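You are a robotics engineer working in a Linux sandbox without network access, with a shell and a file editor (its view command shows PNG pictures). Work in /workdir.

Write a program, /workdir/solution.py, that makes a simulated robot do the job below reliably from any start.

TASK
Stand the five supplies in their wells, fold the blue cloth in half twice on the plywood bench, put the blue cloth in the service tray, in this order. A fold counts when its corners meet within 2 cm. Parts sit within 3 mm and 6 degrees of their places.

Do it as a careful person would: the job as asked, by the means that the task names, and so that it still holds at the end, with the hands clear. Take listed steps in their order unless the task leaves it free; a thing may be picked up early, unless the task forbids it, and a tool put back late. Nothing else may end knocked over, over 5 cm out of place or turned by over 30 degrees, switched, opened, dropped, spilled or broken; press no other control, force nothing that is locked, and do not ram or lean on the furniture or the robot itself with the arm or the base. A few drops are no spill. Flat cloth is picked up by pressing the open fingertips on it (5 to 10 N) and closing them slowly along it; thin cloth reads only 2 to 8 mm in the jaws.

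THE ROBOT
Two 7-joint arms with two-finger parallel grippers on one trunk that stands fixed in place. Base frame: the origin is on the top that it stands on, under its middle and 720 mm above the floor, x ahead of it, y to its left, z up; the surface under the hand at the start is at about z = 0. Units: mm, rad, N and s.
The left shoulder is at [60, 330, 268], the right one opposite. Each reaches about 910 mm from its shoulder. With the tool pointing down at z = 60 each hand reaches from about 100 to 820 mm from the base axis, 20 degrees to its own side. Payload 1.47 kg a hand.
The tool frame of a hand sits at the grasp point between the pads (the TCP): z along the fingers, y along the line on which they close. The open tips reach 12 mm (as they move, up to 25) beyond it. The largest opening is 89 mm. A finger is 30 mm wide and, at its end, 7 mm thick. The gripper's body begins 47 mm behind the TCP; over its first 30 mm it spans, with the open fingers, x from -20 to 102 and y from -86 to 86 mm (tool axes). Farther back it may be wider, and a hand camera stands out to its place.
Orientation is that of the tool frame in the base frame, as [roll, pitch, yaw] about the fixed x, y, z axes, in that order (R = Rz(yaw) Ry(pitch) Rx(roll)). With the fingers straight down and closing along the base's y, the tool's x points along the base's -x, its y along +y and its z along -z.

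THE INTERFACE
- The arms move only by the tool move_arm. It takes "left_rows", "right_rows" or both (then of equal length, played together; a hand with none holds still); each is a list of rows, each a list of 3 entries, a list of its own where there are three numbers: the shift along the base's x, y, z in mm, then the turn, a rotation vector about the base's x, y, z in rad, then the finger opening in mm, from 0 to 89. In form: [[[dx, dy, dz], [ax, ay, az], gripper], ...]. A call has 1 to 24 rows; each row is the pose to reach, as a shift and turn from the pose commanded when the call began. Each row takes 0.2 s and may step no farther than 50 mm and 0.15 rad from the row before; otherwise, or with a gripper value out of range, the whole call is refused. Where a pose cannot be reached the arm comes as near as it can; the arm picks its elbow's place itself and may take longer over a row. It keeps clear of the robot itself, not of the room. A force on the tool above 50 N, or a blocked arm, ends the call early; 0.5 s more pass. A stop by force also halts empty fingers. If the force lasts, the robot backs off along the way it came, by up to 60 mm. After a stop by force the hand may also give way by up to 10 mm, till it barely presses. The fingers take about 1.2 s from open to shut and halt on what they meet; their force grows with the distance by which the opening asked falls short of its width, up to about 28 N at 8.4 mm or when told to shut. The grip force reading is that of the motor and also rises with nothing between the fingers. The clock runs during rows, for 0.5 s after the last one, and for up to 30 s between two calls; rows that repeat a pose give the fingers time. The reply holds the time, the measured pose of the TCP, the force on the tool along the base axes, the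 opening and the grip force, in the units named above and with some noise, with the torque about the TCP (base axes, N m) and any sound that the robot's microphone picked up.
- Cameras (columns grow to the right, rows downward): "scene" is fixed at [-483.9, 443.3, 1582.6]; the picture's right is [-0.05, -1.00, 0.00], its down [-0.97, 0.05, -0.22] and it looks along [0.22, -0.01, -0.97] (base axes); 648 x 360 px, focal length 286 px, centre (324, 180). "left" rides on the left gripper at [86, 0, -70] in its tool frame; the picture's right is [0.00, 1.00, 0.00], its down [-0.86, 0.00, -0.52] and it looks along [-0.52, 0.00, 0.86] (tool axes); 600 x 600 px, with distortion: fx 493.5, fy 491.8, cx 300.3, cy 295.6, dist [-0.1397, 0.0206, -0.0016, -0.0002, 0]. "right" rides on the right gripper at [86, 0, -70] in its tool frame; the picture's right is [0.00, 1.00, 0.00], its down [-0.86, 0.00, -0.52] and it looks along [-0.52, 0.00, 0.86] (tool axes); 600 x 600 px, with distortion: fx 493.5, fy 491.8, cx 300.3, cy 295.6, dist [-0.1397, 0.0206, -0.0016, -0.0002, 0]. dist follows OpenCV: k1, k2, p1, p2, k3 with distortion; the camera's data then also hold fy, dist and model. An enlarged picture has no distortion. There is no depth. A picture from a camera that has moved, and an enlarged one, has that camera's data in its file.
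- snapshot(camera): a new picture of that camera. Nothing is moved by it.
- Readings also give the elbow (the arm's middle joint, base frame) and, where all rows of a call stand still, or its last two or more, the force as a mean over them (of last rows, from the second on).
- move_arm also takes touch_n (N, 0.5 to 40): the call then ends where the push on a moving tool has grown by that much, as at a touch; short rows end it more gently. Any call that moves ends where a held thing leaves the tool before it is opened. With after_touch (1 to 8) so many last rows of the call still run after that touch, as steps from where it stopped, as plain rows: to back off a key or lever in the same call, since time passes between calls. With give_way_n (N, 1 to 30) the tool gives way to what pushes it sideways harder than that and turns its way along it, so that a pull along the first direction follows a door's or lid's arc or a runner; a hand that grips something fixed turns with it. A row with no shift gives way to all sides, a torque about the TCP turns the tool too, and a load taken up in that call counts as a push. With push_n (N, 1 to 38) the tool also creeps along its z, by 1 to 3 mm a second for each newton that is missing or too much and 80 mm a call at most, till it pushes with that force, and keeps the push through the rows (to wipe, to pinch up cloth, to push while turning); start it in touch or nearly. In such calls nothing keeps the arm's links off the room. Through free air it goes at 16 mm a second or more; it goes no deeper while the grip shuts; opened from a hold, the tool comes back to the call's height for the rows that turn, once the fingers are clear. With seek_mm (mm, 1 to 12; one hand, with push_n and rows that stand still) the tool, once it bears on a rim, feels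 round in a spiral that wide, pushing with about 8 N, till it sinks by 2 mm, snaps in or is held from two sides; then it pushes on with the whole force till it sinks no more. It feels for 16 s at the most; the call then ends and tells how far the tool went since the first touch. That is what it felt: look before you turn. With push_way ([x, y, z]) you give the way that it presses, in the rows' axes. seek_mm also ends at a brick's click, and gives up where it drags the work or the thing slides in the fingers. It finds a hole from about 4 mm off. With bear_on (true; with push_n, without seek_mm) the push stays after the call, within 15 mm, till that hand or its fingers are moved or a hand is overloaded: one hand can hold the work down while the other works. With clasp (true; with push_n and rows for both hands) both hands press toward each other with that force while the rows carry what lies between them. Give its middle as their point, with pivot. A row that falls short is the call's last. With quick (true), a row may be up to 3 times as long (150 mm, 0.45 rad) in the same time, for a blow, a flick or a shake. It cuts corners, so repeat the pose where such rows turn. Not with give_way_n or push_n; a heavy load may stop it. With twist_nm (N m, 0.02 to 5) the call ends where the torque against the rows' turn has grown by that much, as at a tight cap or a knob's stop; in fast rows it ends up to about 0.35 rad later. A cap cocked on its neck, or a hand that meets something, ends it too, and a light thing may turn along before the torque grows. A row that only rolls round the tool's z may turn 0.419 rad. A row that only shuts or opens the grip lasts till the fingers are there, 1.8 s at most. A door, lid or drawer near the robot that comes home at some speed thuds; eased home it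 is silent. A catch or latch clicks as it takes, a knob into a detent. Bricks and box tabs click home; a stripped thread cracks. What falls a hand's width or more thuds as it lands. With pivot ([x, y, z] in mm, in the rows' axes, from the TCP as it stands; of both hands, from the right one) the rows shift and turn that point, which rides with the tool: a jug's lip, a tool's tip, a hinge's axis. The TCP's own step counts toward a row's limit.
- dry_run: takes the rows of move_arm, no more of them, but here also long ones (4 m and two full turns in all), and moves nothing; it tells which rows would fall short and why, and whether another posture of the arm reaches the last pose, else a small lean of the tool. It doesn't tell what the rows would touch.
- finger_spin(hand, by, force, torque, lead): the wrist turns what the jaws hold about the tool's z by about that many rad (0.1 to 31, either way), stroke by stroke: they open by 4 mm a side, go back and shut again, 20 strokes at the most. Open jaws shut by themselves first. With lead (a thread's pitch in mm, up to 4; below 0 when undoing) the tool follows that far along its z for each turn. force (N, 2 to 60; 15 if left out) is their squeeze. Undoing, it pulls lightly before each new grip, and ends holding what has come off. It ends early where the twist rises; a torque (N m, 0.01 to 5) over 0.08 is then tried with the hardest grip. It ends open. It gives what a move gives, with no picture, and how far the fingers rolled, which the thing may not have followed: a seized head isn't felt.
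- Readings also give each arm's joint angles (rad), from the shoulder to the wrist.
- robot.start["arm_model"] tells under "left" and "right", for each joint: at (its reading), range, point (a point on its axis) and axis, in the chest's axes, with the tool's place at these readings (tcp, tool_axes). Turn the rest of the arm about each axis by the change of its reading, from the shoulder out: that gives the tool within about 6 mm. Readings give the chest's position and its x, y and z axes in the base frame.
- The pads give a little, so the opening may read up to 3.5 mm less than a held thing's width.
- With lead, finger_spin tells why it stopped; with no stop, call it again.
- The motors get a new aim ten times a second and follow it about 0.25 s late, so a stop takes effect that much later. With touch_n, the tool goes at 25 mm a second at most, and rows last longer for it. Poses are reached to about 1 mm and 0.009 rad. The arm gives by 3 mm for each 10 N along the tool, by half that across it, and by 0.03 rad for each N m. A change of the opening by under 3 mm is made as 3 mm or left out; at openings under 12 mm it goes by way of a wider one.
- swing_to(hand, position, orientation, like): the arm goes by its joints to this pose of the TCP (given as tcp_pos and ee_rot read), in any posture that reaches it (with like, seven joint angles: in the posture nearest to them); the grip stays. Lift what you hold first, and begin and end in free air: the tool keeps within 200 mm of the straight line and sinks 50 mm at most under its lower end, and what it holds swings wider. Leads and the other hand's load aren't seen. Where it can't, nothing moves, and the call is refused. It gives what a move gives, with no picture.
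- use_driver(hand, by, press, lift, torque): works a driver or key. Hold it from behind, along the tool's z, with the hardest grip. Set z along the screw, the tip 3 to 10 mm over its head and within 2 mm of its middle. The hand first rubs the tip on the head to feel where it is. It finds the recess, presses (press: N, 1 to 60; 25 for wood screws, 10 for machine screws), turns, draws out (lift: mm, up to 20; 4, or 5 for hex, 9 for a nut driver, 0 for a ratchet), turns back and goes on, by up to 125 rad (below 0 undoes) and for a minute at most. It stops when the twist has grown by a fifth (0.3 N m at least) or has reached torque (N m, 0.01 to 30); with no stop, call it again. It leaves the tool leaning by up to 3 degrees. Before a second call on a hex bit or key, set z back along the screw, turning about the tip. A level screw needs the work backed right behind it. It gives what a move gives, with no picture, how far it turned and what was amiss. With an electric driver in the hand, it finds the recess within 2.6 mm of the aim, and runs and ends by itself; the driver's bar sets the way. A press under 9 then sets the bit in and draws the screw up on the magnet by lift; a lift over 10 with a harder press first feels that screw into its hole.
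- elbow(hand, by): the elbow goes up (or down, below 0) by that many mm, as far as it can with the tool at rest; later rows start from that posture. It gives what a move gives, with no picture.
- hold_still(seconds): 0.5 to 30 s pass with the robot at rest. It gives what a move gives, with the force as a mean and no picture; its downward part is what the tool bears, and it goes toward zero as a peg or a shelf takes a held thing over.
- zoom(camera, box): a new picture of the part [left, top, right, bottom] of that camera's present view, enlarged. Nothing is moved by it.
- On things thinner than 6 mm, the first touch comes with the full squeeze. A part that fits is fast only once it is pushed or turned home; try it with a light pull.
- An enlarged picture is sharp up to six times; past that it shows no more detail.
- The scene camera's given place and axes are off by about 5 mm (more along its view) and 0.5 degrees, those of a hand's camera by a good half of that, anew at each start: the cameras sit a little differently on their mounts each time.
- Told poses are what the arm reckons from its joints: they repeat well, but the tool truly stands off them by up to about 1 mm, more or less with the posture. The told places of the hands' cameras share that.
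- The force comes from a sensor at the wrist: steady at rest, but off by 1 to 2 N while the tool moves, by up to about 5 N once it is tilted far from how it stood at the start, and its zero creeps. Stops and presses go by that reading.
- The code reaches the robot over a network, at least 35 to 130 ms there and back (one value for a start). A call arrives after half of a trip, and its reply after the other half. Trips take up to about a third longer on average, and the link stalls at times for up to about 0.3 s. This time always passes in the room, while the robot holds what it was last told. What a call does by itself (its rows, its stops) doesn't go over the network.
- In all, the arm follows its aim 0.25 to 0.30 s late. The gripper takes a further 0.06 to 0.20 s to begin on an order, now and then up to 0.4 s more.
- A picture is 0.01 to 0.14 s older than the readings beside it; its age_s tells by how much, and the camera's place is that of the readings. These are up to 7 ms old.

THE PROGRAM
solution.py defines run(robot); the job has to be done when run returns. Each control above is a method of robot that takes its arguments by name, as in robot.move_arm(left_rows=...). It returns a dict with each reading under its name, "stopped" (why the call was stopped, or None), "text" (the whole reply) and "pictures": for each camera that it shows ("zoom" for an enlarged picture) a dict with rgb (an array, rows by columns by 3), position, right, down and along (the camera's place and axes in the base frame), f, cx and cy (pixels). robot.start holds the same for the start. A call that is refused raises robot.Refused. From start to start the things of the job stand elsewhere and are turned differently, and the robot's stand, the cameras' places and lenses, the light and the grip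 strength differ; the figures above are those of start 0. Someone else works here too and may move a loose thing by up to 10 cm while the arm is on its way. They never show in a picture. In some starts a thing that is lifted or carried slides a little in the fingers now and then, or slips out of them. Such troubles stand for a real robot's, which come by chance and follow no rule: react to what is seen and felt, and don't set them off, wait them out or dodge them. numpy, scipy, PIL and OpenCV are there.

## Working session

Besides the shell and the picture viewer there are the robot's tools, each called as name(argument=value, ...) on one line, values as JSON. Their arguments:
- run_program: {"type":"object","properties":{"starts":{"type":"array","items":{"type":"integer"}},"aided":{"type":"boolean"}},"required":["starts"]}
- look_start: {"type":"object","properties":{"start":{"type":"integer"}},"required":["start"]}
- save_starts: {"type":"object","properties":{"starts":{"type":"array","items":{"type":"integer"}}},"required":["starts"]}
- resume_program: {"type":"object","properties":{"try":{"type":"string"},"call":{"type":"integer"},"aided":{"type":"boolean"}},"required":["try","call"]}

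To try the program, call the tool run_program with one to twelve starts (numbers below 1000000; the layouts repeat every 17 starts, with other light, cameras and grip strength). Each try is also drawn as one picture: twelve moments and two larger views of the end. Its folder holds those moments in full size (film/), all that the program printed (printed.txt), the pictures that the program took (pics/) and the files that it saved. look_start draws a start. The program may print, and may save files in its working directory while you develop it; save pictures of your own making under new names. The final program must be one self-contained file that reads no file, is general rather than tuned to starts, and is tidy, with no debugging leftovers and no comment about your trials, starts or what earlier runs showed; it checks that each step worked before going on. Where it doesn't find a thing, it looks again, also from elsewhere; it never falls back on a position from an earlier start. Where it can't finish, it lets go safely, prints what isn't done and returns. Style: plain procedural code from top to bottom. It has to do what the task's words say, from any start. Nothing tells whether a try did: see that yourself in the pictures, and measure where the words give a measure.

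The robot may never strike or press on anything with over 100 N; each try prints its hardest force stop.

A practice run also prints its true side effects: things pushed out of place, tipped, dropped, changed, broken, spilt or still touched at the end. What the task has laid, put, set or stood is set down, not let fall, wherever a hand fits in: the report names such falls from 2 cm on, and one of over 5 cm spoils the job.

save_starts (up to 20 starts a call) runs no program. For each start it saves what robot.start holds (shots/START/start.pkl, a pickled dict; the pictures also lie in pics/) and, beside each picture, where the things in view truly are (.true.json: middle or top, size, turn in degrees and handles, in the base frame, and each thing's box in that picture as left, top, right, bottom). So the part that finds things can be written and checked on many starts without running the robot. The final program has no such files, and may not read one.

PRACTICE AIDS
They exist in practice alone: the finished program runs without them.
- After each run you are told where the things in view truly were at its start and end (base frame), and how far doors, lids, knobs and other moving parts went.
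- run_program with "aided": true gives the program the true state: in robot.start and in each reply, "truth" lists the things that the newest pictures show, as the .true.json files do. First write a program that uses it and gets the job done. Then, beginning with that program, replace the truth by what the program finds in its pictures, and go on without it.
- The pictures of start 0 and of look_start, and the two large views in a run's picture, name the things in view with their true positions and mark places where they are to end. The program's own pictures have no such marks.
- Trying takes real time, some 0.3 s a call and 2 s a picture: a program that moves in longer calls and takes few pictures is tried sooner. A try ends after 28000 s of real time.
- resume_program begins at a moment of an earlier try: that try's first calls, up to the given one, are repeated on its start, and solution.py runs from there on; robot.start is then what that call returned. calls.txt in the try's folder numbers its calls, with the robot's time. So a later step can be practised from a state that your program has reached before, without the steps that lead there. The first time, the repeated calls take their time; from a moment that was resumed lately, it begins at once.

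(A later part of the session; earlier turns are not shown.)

```bash
cd /workdir; cat src/7_fold.py; cat dev/begin.py dev/exp_d1.py dev/exp_cloth.py
```

```text
# ---------------------------------------------------------------- folding the cloth

def holding(hand, at, z, angle, lean, roll):
    """The pose that has a held edge at a place, leaning along it and rolled about it; it leans further outward if its reach needs that."""
    outward = unit(at - shoulder(hand)) @ np.array([way(angle), across(way(angle))]).T
    for extra in np.arange(70) * DEG:
        turns = [-lean - outward[0] * extra, roll + outward[1] * extra, angle]
        R = Rot.from_euler('yxz', turns).as_matrix() @ axes([0, 0, 0, 0, 0, np.pi])
        p = pose_with(hand, [*at, z] - R @ S['hold'][hand], R)
        p[2] += max(0, 2 - tip_height(p))
        if in_reach(hand, p):
            break
    return p


def about_finger(p, side, width, roll=0.):
    """The pose with another opening, and rolled toward the other finger, that keeps the fingertip on one side where it is."""
    sign = np.sign(axes(p)[:2, 1] @ side)
    tip = p[:3] + axes(p) @ [0, sign * max(p[6], 5) / 2, tip_length(p[6])]
    R = Rot.from_rotvec(axes(p)[:, 0] * -sign * roll).as_matrix() @ axes(p)
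    lean, yaw = lean_and_yaw(R)
    at = tip - R @ [0, sign * max(width, 5) / 2, tip_length(width)]
    return np.array([*at, *lean, p[5] + (yaw - p[5] + np.pi) % (2 * np.pi) - np.pi, width])


def scoop_pose(hand, at, along, least, width):
    """Open fingers across an edge, leaning along it, with their lowest corners on the bench at a place."""
    for lean in np.arange(least, 46, 2) * DEG:
        p = make_pose(hand, (*at, 0), heading(-along), along * lean, width)
        p[:3] -= axes(p) @ [-np.clip(60 * lean, -13, 13), 0, tip_length(width)]
        p[2] -= tip_height(p)
        if in_reach(hand, p):
            break
    return p


def lies_bare(hand, at, inward):
    """Whether the hand's camera sees no cloth on the bench just inside a place on the former edge."""
    s, d = np.meshgrid(np.arange(-8, 9), np.arange(9, 21))
    points = at + s[..., None] * across(inward) + d[..., None] * inward
    picture = take_picture(hand)
    share = np.mean(blueness_of(colours_at(picture, np.dstack([points, np.ones(s.shape)]))) > 0.1)
    note('   note bare', hand, round(share, 2), opening(hand)); true_corners('bare')  #DBG
    keep_marked('bare_' + hand, picture, np.dstack([points, np.ones(s.shape)])[[0, 0, -1, -1], [0, -1, -1, 0]])  #DBG
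    return share < 0.4


def open_out(inward):
    """Lets go of a held edge: the outer fingers move off it, then the hands rise."""
    hands = S['edge grips']
    move({hand: [about_finger(pose(hand), inward, width) for width in (12, 20, 28, 38, 38)] for hand in hands})
    move({hand: [shifted(pose(hand), up=z) for z in (10, 45)] + [backed_off(shifted(pose(hand), up=45), 50)] for hand in hands})


def take_edge(a, b, grips, depth, roll):
    """Scoops up all layers of the edge from corner a to corner b; a grip is a distance from its middle and a least lean along it."""
    along, middle = unit(b - a), (a + b) / 2
    inward, width = -across(along), depth + 5
    places = {hand: middle + along * offset for hand, (offset, _) in grips.items()}
    poses = {hand: scoop_pose(hand, places[hand] + inward * (depth - width / 2), along, least, width) for hand, (_, least) in grips.items()}
    for hand in reversed(poses):
        travel(hand, backed_off(shifted(poses[hand], up=60), 60))
    press_down({hand: about_finger(p, inward, width, roll * DEG) for hand, p in poses.items()}, 7)
    press({hand: [about_finger(pose(hand), inward, w) for w in closing(width)] for hand in poses}, 7)
    for hand in poses:
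        note_hold(hand)
    S['edge grips'] = {hand: ((held_at(hand)[:2] - middle) @ along + np.sign(grips[hand][0]), p[3:5] @ along) for hand, p in poses.items()}
    S['held depth'] = np.mean([(held_at(hand)[:2] - middle) @ inward for hand in poses])
    move({hand: [shifted(pose(hand), inward * by, up) for by, up in ((0, 14), (12, 34))] for hand in poses})
    if all([lies_bare(hand, places[hand], inward) and holds_cloth(hand) for hand in poses]):
        return True
    carry_edge([(middle + inward * (S['held depth'] - 2), 6, 0)], heading(along))
    open_out(inward)
    return False


def carry_edge(stops, angle=0., step=40):
    """Takes the held edge through stops (place of the hold's middle, height, degrees that the fingers point outward); False if a hand has lost it."""
    along = way(angle)
    move({hand: [holding(hand, middle + along * offset, z, angle, lean, roll * DEG) for middle, z, roll in stops]
          for hand, (offset, lean) in S['edge grips'].items()}, step=step)
    return all(map(holds_cloth, S['edge grips']))


def land_edge(a, b):
    """Lays the held edge forward on the one from corner a to corner b, and lets go."""
    ahead = across(unit(b - a))
    goal = (a + b) / 2 - ahead * S['held depth']
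    carry_edge([(goal - ahead * back, z, roll) for back, z, roll in P['landing']], heading(b - a), 14)
    take_picture('scene'); true_corners('placed')  #DBG
    open_out(-ahead)


def fold_forward(middle, allowed):
    """Hangs the held cloth over the bench's front edge, drags it back onto the bench and lays the held edge on the far one.

    Where more than is allowed is missing of a far corner, the cloth is laid down unfolded."""
    origin = np.array([S['work'][0] + 155 + SIDE / 2, S['edge']])
    seen = [None]
    if (carry_edge([(middle - V * 96, 220, 0), (origin - V * 100, 340, 0)])
            and carry_edge([(origin + V * v, z, 0) for v, z in ((32, 340), (32, 55), (-200, 55), (-297, 135))])
            and carry_edge([(origin - V * 228, 135, 22)], step=30)):
        seen = [corner_ahead(hand, V) for hand in HANDS]
    if None not in seen:
        (a, gap_a), (b, gap_b) = seen
        if max(gap_a, gap_b, 2 * abs(size(b - a) - 333)) < allowed:
            land_edge(a, b)
            return True
    carry_edge([(origin + [u, v], z, 0) for u, v, z in ((10, -297, 135), (25, -292, 60), (25, -280, 7))], step=25)
    open_out(V)
    return False


def draw_into_tray(start):
    """Draws the held fold over the tray's right wall and lays it down at the compartment's left."""
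    goal = compartment() - U * 58
    way_in = [(start, 40, 0), (goal + U * 215, 78, 0), (goal + U * 150, 72, 0), (goal + U * 70, 42, 0), (goal + U * 10, 20, 0), (goal, FLOOR_Z + 9, 0)]
    carry_edge(way_in, 90 * DEG, 16)
    take_picture('scene'); true_corners('laid')  #DBG
    open_out(U)


def rectangle_at(centre, height, width, depth, tag):
    """Looks down at the folded cloth; gives its corners if it has about a width and a depth, else None."""
    park_left()
    outline = look_at_cloth(centre, height, tag)
    if outline is None:
        return None
    corners = corners_of(outline)
    note('   note sides', tag, sides_of(corners).round(), [round(gap_at(outline, c)) for c in corners], round(area_of(outline)))  #DBG
    return corners if np.all(abs(sides_of(corners) - [width, depth, width, depth]) < 30) else None


def fold_first():
    """Spreads the cloth and folds it in half; gives the corners of the strip, or None."""
    shakes = smoothings = scoops = turns = 0
    while shakes < 5 and scoops < 9:
        park_left()
        outline = view_of_bench()
        if outline is None:
            return None
        if 'edge' not in S:
            S['edge'] = front_edge()
            S['work'] = np.array([max(S['tray'][0], 345), min(S['edge'], 368)])
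        if not lies_spread(outline):
            shake_out(outline, shakes)
            shakes, smoothings = shakes + 1, 0
            continue
        corners = corners_of(outline)
        b, a = corners[:2]
        bent = [corner for corner in (a, b) if gap_at(outline, corner) > 12]
        if bent and smoothings < 1:
            for corner in bent:
                smooth_corner(corner, unit(unit(a + b - 2 * corner) - across(unit(b - a))))
            smoothings += 1
            continue
        depth, roll = ((28, 1.2), (34, 1.5), (40, 1.0))[(scoops - turns) % 3]
        scoops += 1
        if take_edge(a, b, {'left': (26 - size(b - a) / 2, 8), 'right': (size(b - a) / 2 - 40, 0)}, depth, roll):
            if fold_forward((a + b) / 2, 14 + 4 * turns):
                return rectangle_at(np.array([S['work'][0] + 323, S['edge'] - 150]), 420, SIDE, SIDE / 2, 'strip')
            turns, smoothings = turns + 1, 0
    return None


def pinch_middle(corners):
    """Pinches both layers across the strip's middle; where the ridge keeps the jaws apart, it pinches again a little to one side."""
    along = unit(corners[0] - corners[1] + corners[3] - corners[2])
    for offset, width, push in P['middle']:
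        p = pinch_pose('right', corners.mean(0) + along * offset, -across(along), width)
        if S['grip']['right'] == 0:
            move({'right': [shifted(pose('right'), up=2), shifted(pose('right'), up=4, grip=width), shifted(p, up=9)]})
            press({'right': [pose('right')] * 9}, push)
        else:
            travel('right', shifted(p, up=110))
            press_down({'right': p}, push)
        press({'right': [shifted(pose('right'), grip=width) for width in closing(width)]}, push)
        note_hold('right')
        note('   note middle', offset, width, opening('right')); take_picture('scene'); true_corners('pinched')  #DBG
        if TWO_LAYERS < opening('right') < P['stall']:
            return heading(across(along))
    let_go('right')
    return None


def fold_second(corners):
    """Lifts the strip by its middle and lays it down doubled, with the fold toward the tray; gives the square's corners, or None."""
    goal = np.array([S['tray'][0] + 215, compartment()[1]])
    angle = pinch_middle(corners)
    if angle is None:
        return None
    at, S['edge grips'] = held_at('right')[:2], {'right': (0, 0)}
    carry_edge([(at, 185, 0)], angle, 25)
    carry_edge([(goal + U * 200, 185, 0)] * 3, 90 * DEG, 20)
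    take_picture('scene'); true_corners('hang')  #DBG
    carry_edge([(goal + U * back, z, 0) for back, z in P['lay']], 90 * DEG, 16)
    open_out(U)
    return rectangle_at(goal + U * 60, 330, SIDE / 2, SIDE / 2, 'square')


def stow(corners):
    """Draws the square into the tray by its fold; False if that fails."""
    for depth, roll in P['fourth']:
        b, a = corners[1:3]
        if take_edge(a, b, {'right': (0, -16)}, depth, roll):
            draw_into_tray((a + b) / 2 + U * 30)
            travel('right', camera_pose('right', np.array([*(compartment() + [110, 80]), 340]), [*compartment(), 0], np.pi))
            keep_marked('tray', take_picture('right'), [[0, 0, 0]]); true_corners('tray')  #DBG
            return True
        corners = rectangle_at(corners.mean(0), 330, SIDE / 2, SIDE / 2, 'ready')
        if corners is None:
            break
    return False


class Late(Exception): pass
def begin(robot, cap=1e9):
    S.update({'camera error': {}}, robot=robot, reply=robot.start, truth=robot.start.get('truth'), frame=Rot.from_euler('z', -45 * DEG).as_matrix(), hold={},
             grip={h: (89. if robot.start[h + '_gripper_width'] > 85 else 0. if robot.start[h + '_gripper_width'] < 10 else robot.start[h + '_gripper_width']) for h in HANDS})
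    take_picture('scene')
    top = [t for t in S['truth'] + (robot.start.get('truth') or []) if t['name'] == 'service tray' and 'top' in t]
    S['tray'] = (np.array(top[0]['top']) @ S['frame'])[:2] - [0, 34] if top else (np.array(truth('service tray')['centre']) @ S['frame'])[:2]
    S['row'] = np.array([S['tray'][0] + 2, S['tray'][1] - 122, 0])
    S['cap'] = cap
_take = take_picture
def take_picture(hand):
    if S['reply']['time'] > S.get('cap', 1e9): raise Late()
    return _take(hand)
def true_calibration(hand='right'):
    """camera error from the true boxes is not known: use the wells, as the real program does"""
    travel('left', make_pose('left', (100, 330, 330), np.pi))
    calibrate('right', [(200, 260, 450, 250), (120, 100, 280, 350), (200, 200, 280, 180), (50, 110, 280, 110)])

def run(robot):
    begin(robot)
    S['edge'] = S['tray'][1] + 248
    S['work'] = np.array([max(S['tray'][0], 345), min(S['edge'], 368)])
    corners = rectangle_at(np.array([S['work'][0] + 323, S['edge'] - 150]), 420, SIDE, SIDE / 2, 'strip')
    for depth, roll in P['second']:
        a, far_a, far_b, b = corners
        if take_edge(a, b, {'right': (P['side'], 0)}, depth, roll):
            along = unit(b - a)
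            start, goal = (a + b) / 2 - across(along) * S['held depth'], (far_a + far_b) / 2 + across(along) * S['held depth']
            travel('left', camera_pose('left', np.array([480, 400, 260]), [660, 210, 50], -45 * DEG))
            for k, stops in enumerate(P['way']):
                carry_edge([(start + (goal - start) * s, z, roll) for s, z, roll in stops], heading(along), 20)
                keep('way', picture=take_picture('left')); true_corners('way')
            open_out(across(along))
            rectangle_at(goal + U * 60, 330, SIDE / 2, SIDE / 2, 'square')
            return
        corners = rectangle_at(corners.mean(0), 420, SIDE, SIDE / 2, 'strip')

def run(robot):
    begin(robot, 330)
    try:
        true_calibration()
        for attempt in range(3):
            corners = fold_first()
            corners = None if corners is None else fold_second(corners)
            if corners is not None and stow(corners):
                print('done'); break
    except Late:
        print('late')
```

```bash
cd /workdir; cat src/2_tray.py src/3_see_supplies.py; cat src/9_main.py dev/exp_supplies.py
```

```text
# ---------------------------------------------------------------- the tray and its wells

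# Diameter, height, diameter of the cap, colours of body and cap, and the well's place along the row.
SUPPLIES = {
    'contact spray can': (38, 100, 35.4, 'red', 'red', 94.5),
    'flux bottle': (32, 70, 17.4, 'yellow', 'dark', 44.5),
    'solder tube': (24, 70, 22.0, 'green', 'dark', 0.5),
    'glue tube': (20, 60, 18.4, 'orange', 'dark', -39.5),
    'paste jar': (44, 48, 40.6, 'cream', 'dark', -91.5)}
WELL_AT = np.array([supply[5] for supply in SUPPLIES.values()])
RIM_RADIUS = np.array([supply[0] / 2 + 4.8 for supply in SUPPLIES.values()])
RIM_Z, FLOOR_Z, WALL_Z, MAT_Z = 24, 4, 30, 12
TRAY_HALF, COMPARTMENT_HALF = np.array([122, 156]), 117


def rim_scores(top):
    """For each well, how much the surroundings of each pixel look like its bright rim."""
    bright = np.log(cv2.GaussianBlur(top.max(2), (0, 0), 0.7) + 20)
    ridges = cv2.morphologyEx(bright, cv2.MORPH_TOPHAT, disc(9)).clip(0, 0.3)
    r = np.hypot(*np.mgrid[-34:35, -34:35])
    scores = []
    for radius in RIM_RADIUS - 1.8:
        on, off = abs(r - radius) < 1.6, abs(abs(r - radius) - 4.5) < 1.5
        scores.append(cv2.filter2D(ridges, -1, on / on.sum() - off / off.sum()))
    return scores


def rough_wells(picture, low, high):
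    """The centres of the row of wells to a millimetre or two, or None."""
    scores = rim_scores(top_view(picture, low, high, RIM_Z))
    ends = []
    for score in (scores[0], scores[-1]):
        rows, columns = np.nonzero((score == cv2.dilate(score, disc(9))) & (score > 0.02))
        ends.append(np.column_stack([columns, rows])[np.argsort(-score[rows, columns])[:60]])
    scores = [cv2.dilate(score, disc(5)) for score in scores]
    shares = (WELL_AT[:, None] - WELL_AT[0]) / (WELL_AT[-1] - WELL_AT[0])
    rows = [a + (b - a) * shares for a in ends[0] for b in ends[1] if abs(size(b - a) - np.ptp(WELL_AT)) < 9]
    totals = [sum(score[round(y), round(x)] for score, (x, y) in zip(scores, row)) for row in rows]
    note('   row score', max(totals, default=0))  #DBG
    return rows[np.argmax(totals)] + low if rows and max(totals) > 0.5 else None


def rim_centre(picture, centre, radius):
    """The centre of a well from the outer edge of its rim, or None where too little of that is seen."""
    rays = way(np.arange(0, 360, 6) * DEG).T
    for reach in (2.6, 1.6):
        steps = np.arange(-reach, reach + 0.01, 0.1)
        inner, outer = [colours_at(picture, np.dstack([centre + rays[:, None] * (radius + steps + d)[:, None],
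                                                       np.full((len(rays), len(steps)), RIM_Z)])) for d in (-0.6, 0.6)]
        contrast = cv2.GaussianBlur(np.linalg.norm(outer - inner, axis=2), (7, 1), 0)
        edge = steps[contrast.argmax(1)]
        fit = least_squares(lambda x: np.r_[rays @ x[:2] + x[2] - edge, x[2]], np.zeros(3), loss='cauchy', f_scale=0.2)
        centre = centre + fit.x[:2]
    return centre if np.mean((abs(fit.fun[:-1]) < 0.4) & (contrast.max(1) > 12)) > 0.7 else None


def wells_in(picture, low, high):
    """The centres of the wells that a picture shows well, by their number."""
    rough = rough_wells(picture, low, high)
    centres = [] if rough is None else [rim_centre(picture, *well) for well in zip(rough, RIM_RADIUS)]
    return {k: centre for k, centre in enumerate(centres) if centre is not None}


def row_of(place):
    """The centres of the wells for a place [u, v, turn] of the row."""
    return place[:2] + np.outer(WELL_AT, way(place[2]))


def place_of(wells):
    """The place of the row that fits the centres of two or more wells."""
    numbers, centres = list(wells), np.array(list(wells.values()))
    along = unit((WELL_AT[numbers] - WELL_AT[numbers].mean()) @ centres)
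    return np.array([*(centres.mean(0) - along * WELL_AT[numbers].mean()), heading(along)])


def set_row(place):
    S['row'], S['tray'] = place, place[:2] + across(way(place[2])) * 122 - way(place[2]) * 2


def find_tray():
    """Looks for the wells and sets the bench frame by their row; gives the picture that showed them."""
    for at in ((240, -40), (330, -220), (380, 60), (200, 150)):
        outward = heading(np.subtract(at, shoulder('left')))
        travel('left', camera_pose('left', np.array([*at, 560.]), [*at, 0], outward + 210 * DEG))
        picture = take_picture('left')
        wells = wells_in(picture, np.subtract(at, 420), np.add(at, 420))
        if len(wells) >= 3:
            place = place_of(wells)
            S['frame'] = Rot.from_euler('z', place[2]).as_matrix()
            set_row(np.array([*(place[:2] @ S['frame'][:2, :2]), 0]))
            picture = in_frame(picture, S['frame'])
            S['grey'] = np.median(top_view(picture, S['tray'] - [90, 50], S['tray'] + [90, 120], FLOOR_Z), (0, 1))
            return picture
    return None


def camera_error(pictures):
    """The error of a camera's told place, and the row's place, from views of the wells from several sides."""
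    seen = [(picture, k, project(picture, [*centre, RIM_Z])) for picture in pictures
            for k, centre in wells_in(picture, np.round(S['row'][:2]) - 170, np.round(S['row'][:2]) + 170).items()]

    def misfit(x):
        wells = np.column_stack([row_of(x[6:]), np.full(5, RIM_Z)])
        errors = [(project(corrected(picture, x[:6]), wells[k]) - pixel) * size(picture['position'] - wells[k]) / picture['f']
                  for picture, k, pixel in seen]
        return np.r_[np.ravel(errors) / 0.8, x[:3] / 2.5, x[3:6] / 0.004]
    fit = least_squares(misfit, np.r_[np.zeros(6), S['row']], x_scale='jac', loss='soft_l1', f_scale=2)
    note('   camera', len(seen), np.round(fit.x[:3], 1).tolist(), np.round(fit.x[3:6] / DEG, 2).tolist(), np.round(fit.x[6:] * [1, 1, 1 / DEG], 2).tolist(), round(np.std(fit.fun[:-6]) * 0.8, 2))  #DBG
    return fit.x[:6], fit.x[6:], len(seen)


def calibrate(hand, views, pictures=()):
    """Finds how a hand's camera truly sits; each view is the camera's offset from the row, its height and a yaw."""
    pictures, middle = list(pictures), S['row'][:2]
    for u, v, z, yaw in views:
        travel(hand, camera_pose(hand, np.array([*(middle + [u, v]), z]), [*middle, RIM_Z], yaw * DEG))
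        pictures.append(take_picture(hand))
        keep('cal', picture=pictures[-1], hand=hand, pose=pose(hand))  #DBG
    S['camera error'][hand], place, count = camera_error(pictures)
    if hand == 'left':
        set_row(place)
    return count >= 8


# ---------------------------------------------------------------- seeing the supplies
# A supply's place is [u, v, z of its middle, tilt of its cap toward u, toward v].

# Logarithms of red and of blue over green, against the tray's grey, and how far each may stray.
COLOURS = {
    'red': (0.85, -0.15, 0.35, 0.17), 'yellow': (0.15, -1.2, 0.15, 0.42), 'green': (-0.6, -0.6, 0.2, 0.2),
    'orange': (0.55, -0.78, 0.17, 0.26), 'cream': (0.05, -0.18, 0.1, 0.14), 'dark': (0.04, -0.02, 0.1, 0.1)}


def with_tones(picture):
    """The picture with maps of how much each pixel has of each colour, and of where the fingers leave it clear."""
    logs = np.log((cv2.GaussianBlur(picture['rgb'].astype(np.float32), (0, 0), 0.6) + 4) / (S['grey'] + 4)).astype(np.float32)
    a, b, light = logs[..., 0] - logs[..., 1], logs[..., 2] - logs[..., 1], logs.max(2)
    tones = {name: np.exp(-0.5 * (((a - c[0]) / c[2])**2 + ((b - c[1]) / c[3])**2)) for name, c in COLOURS.items()}
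    tones['cream'] *= np.clip(light * 2.5 + 2.2, 0, 1)
    tones['dark'] *= np.clip(0.6 - light * 2, 0, 1)
    y, x = np.indices(light.shape)
    clear = ~((y > picture['cy'] + 85) & (abs(x - picture['cx']) > 160))
    return dict(picture, logs=logs, tones=tones, clear=clear.astype(np.float32))


def standing(name, at, rest=FLOOR_Z):
    return np.array([at[0], at[1], rest + SUPPLIES[name][1] / 2, 0, 0])


def lying(name, at, direction, rest=FLOOR_Z):
    return np.array([at[0], at[1], rest + SUPPLIES[name][0] / 2, *(unit(direction) * np.pi / 2)])


def stands(place):
    return size(place[3:]) < np.pi / 4


def foot_and_axis(name, places):
    """The middle of a supply's bottom and the direction from there to its cap, for one place or many."""
    tilt = np.linalg.norm(places[..., 3:], axis=-1, keepdims=True)
    axis = np.concatenate([places[..., 3:] * np.sinc(tilt / np.pi), np.cos(tilt)], -1)
    return places[..., :3] - axis * SUPPLIES[name][1] / 2, axis


def half_height(name, places):
    tilt = np.linalg.norm(places[..., 3:], axis=-1)
    return (SUPPLIES[name][1] * abs(np.cos(tilt)) + SUPPLIES[name][0] * np.sin(tilt)) / 2


def both_ways(name, place):
    """A place and, for a lying supply, the one with its ends swapped about its label."""
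    shift = foot_and_axis(name, place)[1] * SUPPLIES[name][1] * 0.07
    return [place] if stands(place) else [place, np.array([*(place[:3] + shift * [1, 1, 0]), *-place[3:]])]


def likeness(picture, name, places, blur):
    """How well a picture shows a supply at each of many places: by its colours and, with a blur, its edges."""
    diameter, height, cap_diameter, body, cap, _ = SUPPLIES[name]
    foot, axis = foot_and_axis(name, places)
    sight = picture['position'] - foot - axis * height * 0.7
    sight /= np.linalg.norm(sight, axis=1, keepdims=True)
    facing = np.sum(sight * axis, 1, keepdims=True)
    side = np.sqrt(1.0001 - facing**2)
    near = (sight - axis * facing) / side
    aside = np.cross(axis, near)

    def pixels(level, width, angle):
        level, width, angle = [np.ravel(x)[:, None] for x in np.broadcast_arrays(level, width, angle)]
        return project(picture, foot[:, None] + axis[:, None] * level * height
                       + (near[:, None] * np.cos(angle) + aside[:, None] * np.sin(angle)) * width / 2)

    def mean(values, at):
        clear = sample(picture['clear'], at)
        return np.mean(values * clear + 0.25 * (1 - clear), 1, keepdims=True)

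    def colour(tone, *points):
        at = pixels(*points)
        return mean(sample(picture['tones'][tone], at), at)

    def edge(level, width, angle, step):
        at = pixels(level, width, angle)
        along = pixels(np.add(level, step[0]), width, np.add(angle, step[1])) - at
        normal = along[..., ::-1] * [1, -1] * blur / (np.linalg.norm(along, axis=2, keepdims=True) + 1e-9)
        contrast = np.linalg.norm(sample(picture['logs'], at + normal) - sample(picture['logs'], at - normal), axis=2)
        return mean(contrast / (contrast + 0.3), at)

    fan = np.linspace(-0.7, 0.7, 3 if blur else 1) if blur else 0
    around, top = np.arange(8) * np.pi / 4, np.clip(facing, 0, 1)
    parts = [(side * 1.5, colour(body, [[0.12], [0.28]], diameter, fan)), (side, colour('cream', [[0.45], [0.62]], diameter, fan)),
             (side * 0.5, colour(cap, 0.9, cap_diameter, fan)), (top, colour(cap, 1, cap_diameter * 0.65, around[::1 if blur else 4]))]
    if blur:
        front, flanks = np.linspace(-1.2, 1.2, 7), [-np.pi / 2, np.pi / 2]
        parts += [(side * 1.5, edge(np.linspace(0.06, 0.74, 7)[:, None], diameter, flanks, (0.01, 0))),
                  (side * 0.5, edge([[0.85], [0.94]], cap_diameter, flanks, (0.01, 0))),
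                  (side * 1.5, edge([[0.38], [0.69]], diameter, front, (0, 0.02))),
                  (0.7, edge(0.785, cap_diameter, front, (0, 0.02))),
                  (0.7, edge(1, cap_diameter - 1.5, front, (0, 0.02))),
                  (top * 1.5, edge(1, cap_diameter - 1.5, front + np.pi, (0, 0.02)))]
    missing = side * np.clip(1 - np.minimum(parts[0][1], parts[1][1]) / 0.3, 0, 1)
    return (sum(weight * value for weight, value in parts) / sum(weight for weight, _ in parts) * (1 - 0.5 * missing))[:, 0]


def agreement(pictures, name, places, blur):
    """The likeness in the two pictures that show each place best."""
    return np.sort([likeness(picture, name, places, blur) for picture in pictures], 0)[-2:].mean(0)


def refine(pictures, name, places, stages, free=False):
    """Climbs from several places to the best fit; each stage is a step in millimetres and a blur in pixels.

    The supply slides and turns on what it rests on; if free, it also rises and tilts."""
    moves = np.stack(np.meshgrid(*[[0, -1, 1]] * (5 if free else 3)), -1).reshape(3**(5 if free else 3), -1)
    places = np.array(places)
    for step, blur in stages:
        if free:
            tried = places[:, None] + moves * step * [1, 1, 1, 0.035, 0.035]
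        else:
            tilt = (places[:, 3:4] + 1j * places[:, 4:]) * np.exp(0.035j * step * moves[:, 2])
            tried = np.dstack([places[:, None, :3] + moves * [step, step, 0], tilt.real, tilt.imag])
        scores = agreement(pictures, name, tried.reshape(-1, 5), blur).reshape(len(places), -1)
        scores -= abs(tried[..., 2] - half_height(name, tried) - WALL_Z / 2) > WALL_Z / 2 + 4
        order = np.argsort(-scores.max(1))[:max(3, len(places) * 2 // 3)]
        places, best = tried[order, scores.argmax(1)[order]], scores.max()
    return places[0], best


def search(pictures, name):
    """A supply's likeliest place on the bench, and how well it fits there."""
    low, high, starts = (-220, -140), S['tray'] + [250, 270], []
    for step, shapes in ((5, [standing(name, (0, 0))]), (8, [lying(name, (0, 0), way(k * np.pi / 8)) for k in range(16)])):
        grid = np.stack(np.meshgrid(np.arange(low[0], high[0], step), np.arange(low[1], high[1], step), 2, 0, 0), -1).reshape(-1, 5)
        grid = grid[np.linalg.norm(grid, axis=1) > MAST_RADIUS]
        scores = np.concatenate([agreement(pictures, name, grid + shape, 0) for shape in shapes])
        places = np.vstack([grid + shape for shape in shapes])[np.argsort(-scores)[:1500]]
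        scores = agreement(pictures, name, places, 4)
        for _ in range(4):
            place = places[np.argmax(scores)]
            scores[np.linalg.norm(places[:, :2] - place[:2], axis=1) < 12] = 0
            in_tray = np.all(abs(place[:2] - S['tray']) < TRAY_HALF)
            for rest in [FLOOR_Z] if in_tray else [0, MAT_Z]:
                starts += both_ways(name, place + [0, 0, rest - FLOOR_Z - 2, 0, 0])
    stages = [(3, 3)] * 3 + [(1.5, 2)] * 3 + [(0.7, 1.2)] * 3
    flat, score = refine(pictures, name, starts, stages)
    if score < 0.62:
        tilted, better = refine(pictures, name, [flat] + starts, [(4, 4)] * 3 + stages, True)
        if better > score + 0.08:
            return tilted, better
    return flat, score


def survey(names, turn):
    """Looks over the bench from four sides, a little differently each turn; gives the places of the named supplies."""
    tray, pictures = S['tray'], []
    for at, target in (((110, 430, 400), (90, 150)), ((230, 160, 500), (90, 160)),
                       ((*(tray + [90, 60]), 380), tray - [110, 0]), ((*(tray + [10, 250]), 380), tray)):
        at = np.add(at, [*way(turn * 2.1) * 40 * min(turn, 1), 0])
        travel('left', camera_pose('left', at, [*target, 0], heading(target - at[:2])))
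        pictures.append(with_tones(take_picture('left')))
        keep('survey', picture={k: v for k, v in pictures[-1].items() if k not in ('logs', 'tones', 'clear')}, grey=S['grey'])  #DBG
    places = {}
    for name in names:
        place, score = search(pictures, name)
        note('   found', name, place, round(score, 2), true_place(name))  #DBG
        if score > 0.5 - 0.02 * min(turn, 5):
            places[name] = place
    return places


def look_closely(name, place):
    """A supply's exact place from where the left hand is, or None if it isn't seen near that place."""
    picture = take_picture('left')
    keep('close', picture=picture, grey=S['grey'], name=name, place=place)  #DBG
    found, score = refine([with_tones(picture)], name, both_ways(name, place), [(2.5, 5)] * 2 + [(1.2, 3)] * 2 + [(0.4, 1.3)] * 3)
    note('   close', name, found, round(score, 2), true_place(name))  #DBG
    return found if score > 0.42 and size(found[:2] - place[:2]) < 7 and size(found[3:] - place[3:]) < 0.4 else None


def begin(robot):
    S.update(robot=robot, reply=robot.start, truth=robot.start.get('truth'), frame=Rot.from_euler('z', -45 * DEG).as_matrix(), hold={},
             grip={h: (89. if robot.start[h + '_gripper_width'] > 85 else 0. if robot.start[h + '_gripper_width'] < 10 else robot.start[h + '_gripper_width']) for h in HANDS})
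    take_picture('scene')
    S['tray'] = (np.array(truth('service tray')['centre']) @ S['frame'])[:2]


def run(robot):
    begin(robot)
    middles = spread_cloth()
    if middles:
        fold_once(*middles)
    print('flat' if middles else 'not flat', round(S['reply']['time']))


def run(robot):
    S.update({'robot': robot, 'reply': robot.start, 'frame': np.eye(3), 'hold': {}, 'camera error': {}, 'grip': dict.fromkeys(HANDS, 89.)})
    overview = find_tray()
    travel('left', make_pose('left', (100, 330, 330), np.pi))
    calibrate('right', [(200, 260, 450, 250), (120, 100, 280, 350), (200, 200, 280, 180), (50, 110, 280, 110)])
    travel('right', make_pose('right', (720, -230, 330), np.pi))
    calibrate('left', [(0, 60, 250, 100), (0, 106, 240, 270), (0, 180, 200, 270)], [overview])
    print('left', stand_supplies(), round(S['reply']['time']), S['tries'].values())
```

```bash
cd /workdir; cat src/4_supplies.py; grep -n "def slide" -A32 dev/old/v4/7_fold.py; grep -n "def stow" -A32 dev/old/v4/7_fold.py; cat dev/dig.sh dev/k.py
```

```text
# ---------------------------------------------------------------- handling the supplies (left hand)

def top_of(name, place):
    return place[2] + half_height(name, place)


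def well_of(name):
    return row_of(S['row'])[list(SUPPLIES).index(name)]


def is_in_well(name, place):
    return size(place[3:]) < 0.12 and size(place[:3] - standing(name, well_of(name))[:3]) < 6


def compartment():
    return S['tray'] + across(way(S['row'][2])) * 34


def squared(axis):
    """The nearest upright or level direction."""
    return UP if axis[2] > np.cos(np.pi / 4) else unit(axis * [1, 1, 0])


def grasp_pose(name, place, yaw, lean, along=0):
    """Open fingers round the top of a standing supply, or round a lying one at a distance from its middle."""
    diameter, height = SUPPLIES[name][:2]
    foot, axis = foot_and_axis(name, place)
    level = height - min(height - 35, 21) if stands(place) else height * 0.45 + along
    R = turning(squared(axis), axis) @ axes([0, 0, 0, *lean, yaw])
    p = backed_off(pose_with('left', foot + axis * level, R, diameter), tip_length(diameter) - 12)
    return shifted(p, up=max(0, place[2] - half_height(name, place) + 2.5 - tip_height(p)), grip=diameter + 18)


def clearance(p, others, load=()):
    """How far the fingers, the gripper's body and points of its load stay from the tray's walls and the other supplies."""
    fingers = [[x, side * (p[6] / 2 + y), z] for x in (-15, 0, 15) for side in (-1, 1) for y, z in ((0, 24), (7, 24), (11, 0), (20, -25))]
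    body = [[x, y, -47] for x in (-37, 0, 37) for y in (-75, -50, -25, 0, 25, 50, 75)] + [[70, 0, -47], [102, 0, -47]]
    points = p[:3] + np.array([*fingers, *body, *load]) @ axes(p).T
    inside = abs(p[:2] - compartment()).max() < COMPARTMENT_HALF
    aside = COMPARTMENT_HALF - abs(points[:, :2] - compartment()).max(1) if inside else (abs(points[:, :2] - S['tray']) - TRAY_HALF).max(1)
    gaps = [np.maximum(aside, points[:, 2] - np.where(inside | (points[:, 1] > S['row'][1] + 30), WALL_Z, RIM_Z))]
    for name, place in others.items():
        foot, axis = foot_and_axis(name, place)
        level = (points - foot) @ axis
        out = np.linalg.norm(points - foot - np.outer(level, axis), axis=1) - SUPPLIES[name][0] / 2
        gaps.append(np.max([out, -level, level - SUPPLIES[name][1]], 0))
    return min(np.min(gaps), 18)


def choose_grasp(name, place, grips, others):
    """Brings the hand near a supply for the plainest grip (yaw, lean, distance from the middle) that is clear and in reach.

    Each further try at a supply favours another yaw and strays more from the plainest grip."""
    tries = S['tries'][name]
    favoured = heading(place[:2] - shoulder('left')) + np.pi + (0, -0.8, 0.8, -1.4, 1.4)[tries % 5]
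    poses = [grasp_pose(name, place, *grip) for grip in grips]
    gaps = [clearance(p, others) for p in poses]
    costs = [abs(p[5] - favoured) + 3 * size(p[3:5]) + max(grip[2] / 40, -grip[2] / 15) - min(gap, 12) / 3 + np.random.rand() * tries / 3
             for p, grip, gap in zip(poses, grips, gaps)]
    for k in np.argsort(costs)[:150]:
        if gaps[k] < -3 or 'no clear posture' in rehearse('left', [poses[k]]):
            continue
        approach = [backed_off(poses[k], distance) for distance in (100, 100, 75, 48, *range(44, -5, -4))]
        if swing('left', raised(approach[0], 200)) and reachable('left', approach) and move({'left': approach[:2]}):
            return grips[k]
    return None


def holds(name):
    return -5 < opening('left') - SUPPLIES[name][0] < 3


def release(name):
    p = shifted(pose('left'), grip=min(SUPPLIES[name][0] + 14, 89))
    move({'left': [p]})
    move({'left': [backed_off(p, 45), raised(backed_off(p, 60), 150)]}, step=30)


def pick_up(name, place, grips, others):
    """Takes hold of a supply, and takes note of how it sits in the fingers."""
    grip = choose_grasp(name, place, grips, others)
    seen = None if grip is None else look_closely(name, place)
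    if seen is None:
        return False
    turn = 0 if stands(place) else heading(seen[3:]) - heading(place[3:])
    p = grasp_pose(name, seen, grip[0] + turn, size(grip[1]) * way(heading(grip[1]) + turn), grip[2])
    move({'left': [backed_off(p, 48)]})
    move({'left': [backed_off(p, 12), p]}, step=5, touch_n=5)
    reached, (foot, axis) = pose('left'), foot_and_axis(name, seen)
    S['foot'], S['axis'] = (foot - reached[:3]) @ axes(reached), axis @ axes(reached)
    if size(reached[:3] - p[:3]) < 9:
        move({'left': [shifted(reached, grip=SUPPLIES[name][0] - 12)]})
        if holds(name):
            return True
    release(name)
    return False


def held_axis():
    return axes(pose('left')) @ S['axis']


def held_pose(foot, axis, turn=0):
    """The pose that tips the held supply's axis into a direction, turns it about the vertical and has its bottom at a place."""
    R = Rot.from_euler('z', turn).as_matrix() @ turning(held_axis(), axis) @ axes(pose('left'))
    return pose_with('left', foot - R @ S['foot'], R)


def lower(by, force=4):
    """Lowers the left hand till it touches something; False if the arm can't go that way."""
    move({'left': [shifted(pose('left'), up=-by)]}, step=2.5, touch_n=force)
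    return 'short by' not in S['reply']['text']


def set_down(name):
    """Lowers the held supply till it rests, moving toward the tray's middle if the arm can't; then lets go."""
    for _ in range(3):
        p = pose('left')
        if not holds(name) or lower(p[2] + axes(p)[2] @ S['foot'] + 2):
            break
        p = shifted(pose('left'), up=15)
        move({'left': [p, shifted(p, unit(compartment() - p[:2]) * 40)]})
    release(name)


def carry(name, goal, others, onward=()):
    """Carries the held supply, no higher than its way needs, to a pose from which the onward ones are in reach."""
    (diameter, height), start = SUPPLIES[name][:2], pose('left')
    rim = np.column_stack([way(np.arange(8) * np.pi / 4).T * diameter / 2, np.zeros(8)]) @ turning(UP, S['axis']).T
    load = np.vstack([S['foot'] + S['axis'] * level + rim for level in np.linspace(0, height, 5)])

    def path(lift):
        high = shifted(start, up=lift)
        return [high, shifted(high, (goal[:2] - start[:2]) * 0.3), raised(goal, high[2]), goal]

    def room(lift):
        return min(clearance(p, others, load) for a, b in zip(path(lift), path(lift)[1:3]) for p in np.linspace(a, b, 16))
    high, *rest = path(max(range(30, 160, 10), key=lambda lift: room(lift) - lift / 25))
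    move({'left': [shifted(start, up=12), high]}, step=25)
    if holds(name) and not reachable('left', [*np.linspace(rest[0], rest[1], 12), goal, *onward]):
        move({'left': [shifted(high, up=50)]}, step=25)
        if not holds(name) or not swing('left', raised(goal, high[2] + 50)):
            return False
        rest = [goal]
    return holds(name) and move({'left': rest}, step=25) and holds(name)


def free_lane(others):
    """The place in the compartment where a lying supply has the most room to be taken at a slant."""
    def room(spot):
        lane = np.linspace(spot - V * 50, spot + V * 130, 10)
        return min([np.linalg.norm(lane - place[:2], axis=1).min() for place in others.values() if place[1] > S['row'][1] + 20] + [90])
    return max((compartment() + [u, -30] for u in (0, -50, 50)), key=room)


def roll_aside(name, place, others):
    """Rolls a lying supply a little away from what it lies against, by three light strokes of the shut fingers."""
    def room(side):
        return clearance(grasp_pose(name, place + [*side * 27, 0, 0, 0], heading(place[3:]), (0, 0)), others) + side @ unit(compartment() - place[:2])
    side = max((across(unit(place[3:])) * sign for sign in (1, -1)), key=room)
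    for yaw in heading(place[3:]) + np.array([0, np.pi]):
        above = make_pose('left', (*(place[:2] - side * 3), top_of(name, place) + tip_length(0) + 8), yaw, grip=0)
        if move({'left': [shifted(pose('left'), grip=0)]}) and swing('left', raised(above, 200)) and reachable('left', [above]):
            for stroke in range(3):
                move({'left': [shifted(above, side * 9 * stroke)] * 2})
                lower(16, 1.5)
                p = pose('left')
                move({'left': [p, p, p, shifted(p, side * 18)]}, step=3, push_n=4)
                move({'left': [shifted(pose('left'), up=12)]})
            move({'left': [raised(pose('left'), 150)]})
            break
    return None


def lay_in_tray(name, place, others):
    """Moves a lying supply to the compartment, its cap toward the front; gives the place where it was left, or None."""
    (diameter, height), along = SUPPLIES[name][:2], unit(place[3:])
    grips = [(heading(along) + turn, (along * a + across(along) * b) * DEG, s)
             for turn in (0, np.pi) for a in (0, -15, 15, -30, 30) for b in (0, -14, 14) for s in np.array([0, 0.2, -0.2, -0.33]) * height]
    if max(clearance(grasp_pose(name, place, *grip), others) for grip in grips) < -1 or S['tries'][name] % 6 == 5:
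        return roll_aside(name, place, others)
    if not pick_up(name, place, grips, others):
        return None
    spot, axis = free_lane(others), squared(held_axis())
    for direction in (V, unit(axis[:2])):
        goal = held_pose((*(spot - direction * height / 2), FLOOR_Z + diameter / 2 + 16), axis, heading(direction) - heading(axis))
        if 'no clear posture' not in rehearse('left', [raised(goal, 130)]):
            break
    carried = carry(name, goal, others)
    set_down(name)
    return lying(name, spot, direction) if carried else None


def slanted_grip(place):
    return heading(place[3:]), unit(place[3:]) * -54 * DEG, 0


def can_be_stood_up(name, place, others):
    return (np.all(abs(place[:2] - compartment() + V * 30) < [70, 30]) and size(place[3:] - V * np.pi / 2) < 0.6
            and clearance(grasp_pose(name, place, *slanted_grip(place)), others) > 2)


def stand_up(name, place, others):
    """Takes a supply that lies in the compartment at a slant and tips it upright; gives the place where it was left, or None."""
    if not pick_up(name, place, [slanted_grip(place)], others):
        return None
    spot = np.array([place[0], compartment()[1] + 55])
    path = [shifted(pose('left'), up=45), held_pose((*spot, 60), UP), held_pose((*spot, FLOOR_Z + 16), UP)]
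    carried = move({'left': path}, step=30) and holds(name)
    set_down(name)
    return standing(name, spot) if carried else None


def well_grip(name):
    """The yaw and slant that keep the hand off the right arm's pedestal at a well, and that well within reach."""
    well = well_of(name)
    if size(well - shoulder('right')) < 205:
        return 212 * DEG, 8 * DEG
    return np.pi, -size(leaning('left', (*well, SUPPLIES[name][1] + 40), [0, 0, 12], np.pi, U)[3:5])


def put_in_well(name, place, others):
    """Takes a standing supply and lowers it into its well; gives the place where it was left, or None."""
    well, (yaw, slant) = well_of(name), well_grip(name)
    if not pick_up(name, place, [(angle, way(angle) * slant, 0) for angle in np.arange(0, 360, 12) * DEG], others):
        return None
    hover = held_pose((*well, RIM_Z + 14), UP, yaw - pose('left')[5])
    seat, before = shifted(hover, up=FLOOR_Z - RIM_Z - 14), shifted(hover, V * 65, 10)
    if not carry(name, before, others, [hover, seat]):
        set_down(name)
        return None
    if move({'left': [hover, hover]}, step=5, touch_n=6) and lower(hover[2] - seat[2] + 4, 6):
        gap = pose('left')[2] - seat[2]
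        note('   gap', round(gap, 1))  #DBG
        if gap > 5 and holds(name):
            move({'left': [pose('left')] * 3}, push_n=10, seek_mm=6, push_way=[0, 0, -1])
            note('   gap after seek', round(pose('left')[2] - seat[2], 1))  #DBG
        if pose('left')[2] - seat[2] < max(7, gap - 14) or not holds(name):
            release(name)
            return standing(name, well)
    spot, p = free_lane(others) + V * 50, raised(pose('left'), hover[2] + 15)
    move({'left': [p]})
    move({'left': [shifted(p, spot - p[:2])]}, step=30)
    set_down(name)
    return None


def check_wells(names):
    """Looks at the row of wells and takes note of where it is now; gives those of the names that stand in their wells."""
    middle = S['row'][:2]
    travel('left', camera_pose('left', np.array([*(middle + V * 130), 290]), [*middle, RIM_Z], 270 * DEG))
    picture = take_picture('left')
    keep('wells', picture=picture, grey=S['grey'])  #DBG
    centres = wells_in(picture, np.round(middle) - 230, np.round(middle) + 230)
    if len(centres) > 1:
        set_row(place_of(centres))
    picture, stages = with_tones(picture), [(2.5, 5)] * 2 + [(1.2, 3)] * 2 + [(0.4, 1.3)] * 3
    fits = {name: refine([picture], name, [standing(name, well_of(name))], stages) for name in names}
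    note('   wells', list(centres), S['row'] * [1, 1, 1 / DEG], [(name[:4], round(size(place[:2] - well_of(name)), 1), round(score, 2)) for name, (place, score) in fits.items()])  #DBG
    return [name for name, (place, score) in fits.items() if score > 0.42 and is_in_well(name, place)]


def urgency(name, place):
    """Standing supplies go first, the tallest before the others; then those that lie in the tray."""
    return top_of(name, place) + 100 * stands(place) + 50 * np.all(abs(place[:2] - S['tray']) < TRAY_HALF)


def stand_supplies():
    """Brings every supply to its well; gives the names of those that aren't there."""
    done, places, surveys, S['tries'] = [], {}, 0, dict.fromkeys(SUPPLIES, 0)
    for _ in range(80):
        if len(done) == len(SUPPLIES) or surveys > 20:
            break
        waiting = [name for name in places if name not in done]
        if not waiting:
            places = {name: standing(name, well_of(name)) for name in done}
            places.update(survey([name for name in SUPPLIES if name not in done], surveys))
            done = [name for name in places if is_in_well(name, places[name])]
            surveys += 1
            continue
        name = max(waiting, key=lambda n: urgency(n, places[n]) - 200 * (S['tries'][n] // 3))
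        place = places.pop(name)
        note('== ', name, place, round(S['reply']['time']))  #DBG
        step = put_in_well if stands(place) else stand_up if can_be_stood_up(name, place, places) else lay_in_tray
        place = step(name, place, places)
        S['tries'][name] += place is None or step is lay_in_tray
        if place is None:
            places = {}
        elif is_in_well(name, place):
            seen = check_wells(done + [name])
            places = {**places, name: place} if len(seen) > len(done) else {}
            done = seen
        else:
            places[name] = place
    return [name for name in SUPPLIES if name not in done]
136:def slide(corners, goal, turn):
137-    """Presses on the folded cloth with open fingers, and slides and turns it until its front edge has a heading."""
138-    middle, angle = corners.mean(0), heading(corners[0] - corners[1] + corners[3] - corners[2])
139-    p = make_pose('right', (*middle, 14), 180 * DEG + angle - turn / 2 - 45 * DEG * np.sign(turn), (0, 0), 89)
140-    travel('right', shifted(p, up=90))
141-    press_down({'right': p}, 4)
142-    z = pose('right')[2]
143-    press({'right': [np.array([*(middle + (goal - middle) * [s * s, s]), z, 0, 0, p[5] + (turn - angle) * s, 89]) for s in np.linspace(0, 1, 25)[1:]]}, 4)
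144-    move({'right': [shifted(pose('right'), up=60)]})
145-
146-
147-def draw_into_tray(start):
148-    """Draws the held fold over the tray's right wall and lays it down at the compartment's left."""
149-    goal = compartment() - U * 58
150-    way_in = [(start, 40, 0), (goal + U * 215, 78, 0), (goal + U * 150, 72, 0), (goal + U * 70, 42, 0), (goal + U * 10, 20, 0), (goal, FLOOR_Z + 9, 0)]
151-    carry_edge(way_in, 90 * DEG, 16)
152-    take_picture('scene'); true_corners('laid')  #DBG
153-    open_out(U)
154-
155-
156-def rectangle_at(centre, height, width, depth, tag):
157-    """Looks down at the folded cloth; gives its corners if it has about a width and a depth, else None."""
158-    park_left()
159-    outline = look_at_cloth(centre, height, tag)
160-    if outline is None:
161-        return None
162-    corners = corners_of(outline)
163-    note('   note sides', tag, sides_of(corners).round(), [round(gap_at(outline, c)) for c in corners], round(area_of(outline)))  #DBG
164-    return corners if np.all(abs(sides_of(corners) - [width, depth, width, depth]) < 30) else None
165-
166-
167-def fold_first():
168-    """Spreads the cloth and folds it in half; gives the corners of the strip, or None."""
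213:def stow(corners):
214-    """Turns the square's fold toward the tray and draws it in by that; False if that fails."""
215-    goal = np.array([S['tray'][0] + 290, compartment()[1]])
216-    slide(corners, goal, 90 * DEG)
217-    for depth, roll in P['fourth']:
218-        corners = rectangle_at(goal, 330, SIDE / 2, SIDE / 2, 'ready')
219-        if corners is None:
220-            break
221-        b, a = corners[1:3]
222-        if take_edge(a, b, {'right': (0, -16)}, 4, depth, roll):
223-            draw_into_tray((a + b) / 2 + U * 30)
224-            travel('right', camera_pose('right', np.array([*(compartment() + [110, 80]), 340]), [*compartment(), 0], np.pi))
225-            keep_marked('tray', take_picture('right'), [[0, 0, 0]]); true_corners('tray')  #DBG
226-            return True
227-    return False
#!/bin/bash
# dig.sh run : digest of the cloth log
for r in "$@"; do echo "== $r"; grep -E "CLOTH|note|>>|refused" runs/$r/log.txt | grep -vE "CLOTH (${SKIP:-trail|bare})|>> *(The|the) (picture|pictures)" | awk '$1!="CLOTH" {print; next} {k=$2 $3} k!=p {print} {p=k}' | sed 's/, /,/g; s/^ *//; s/^note //; s/^CLOTH/C/' | cut -c1-${W:-135}; done
import pickle,cv2,numpy as np,glob,sys,os,re
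run=os.environ.get('RUN') or sorted(os.listdir('runs'))[-1]
fs=[f for f in sorted(glob.glob(f'runs/{run}/K*.pkl')) if re.search(sys.argv[1],f)]
n=int(sys.argv[2]) if len(sys.argv)>2 else 3; sz=int(sys.argv[3]) if len(sys.argv)>3 else 600
ims=[]
for f in fs:
    im=cv2.resize(np.ascontiguousarray(pickle.load(open(f,'rb'))['picture']['rgb'][...,::-1]),(sz,sz),interpolation=cv2.INTER_AREA)
    cv2.putText(im,os.path.basename(f)[:-4],(4,14),0,0.5,(0,255,255),1); ims.append(im)
while len(ims)%n: ims.append(ims[0]*0)
cv2.imwrite('/tmp/m.png',np.vstack([np.hstack(ims[i:i+n]) for i in range(0,len(ims),n)]))
```

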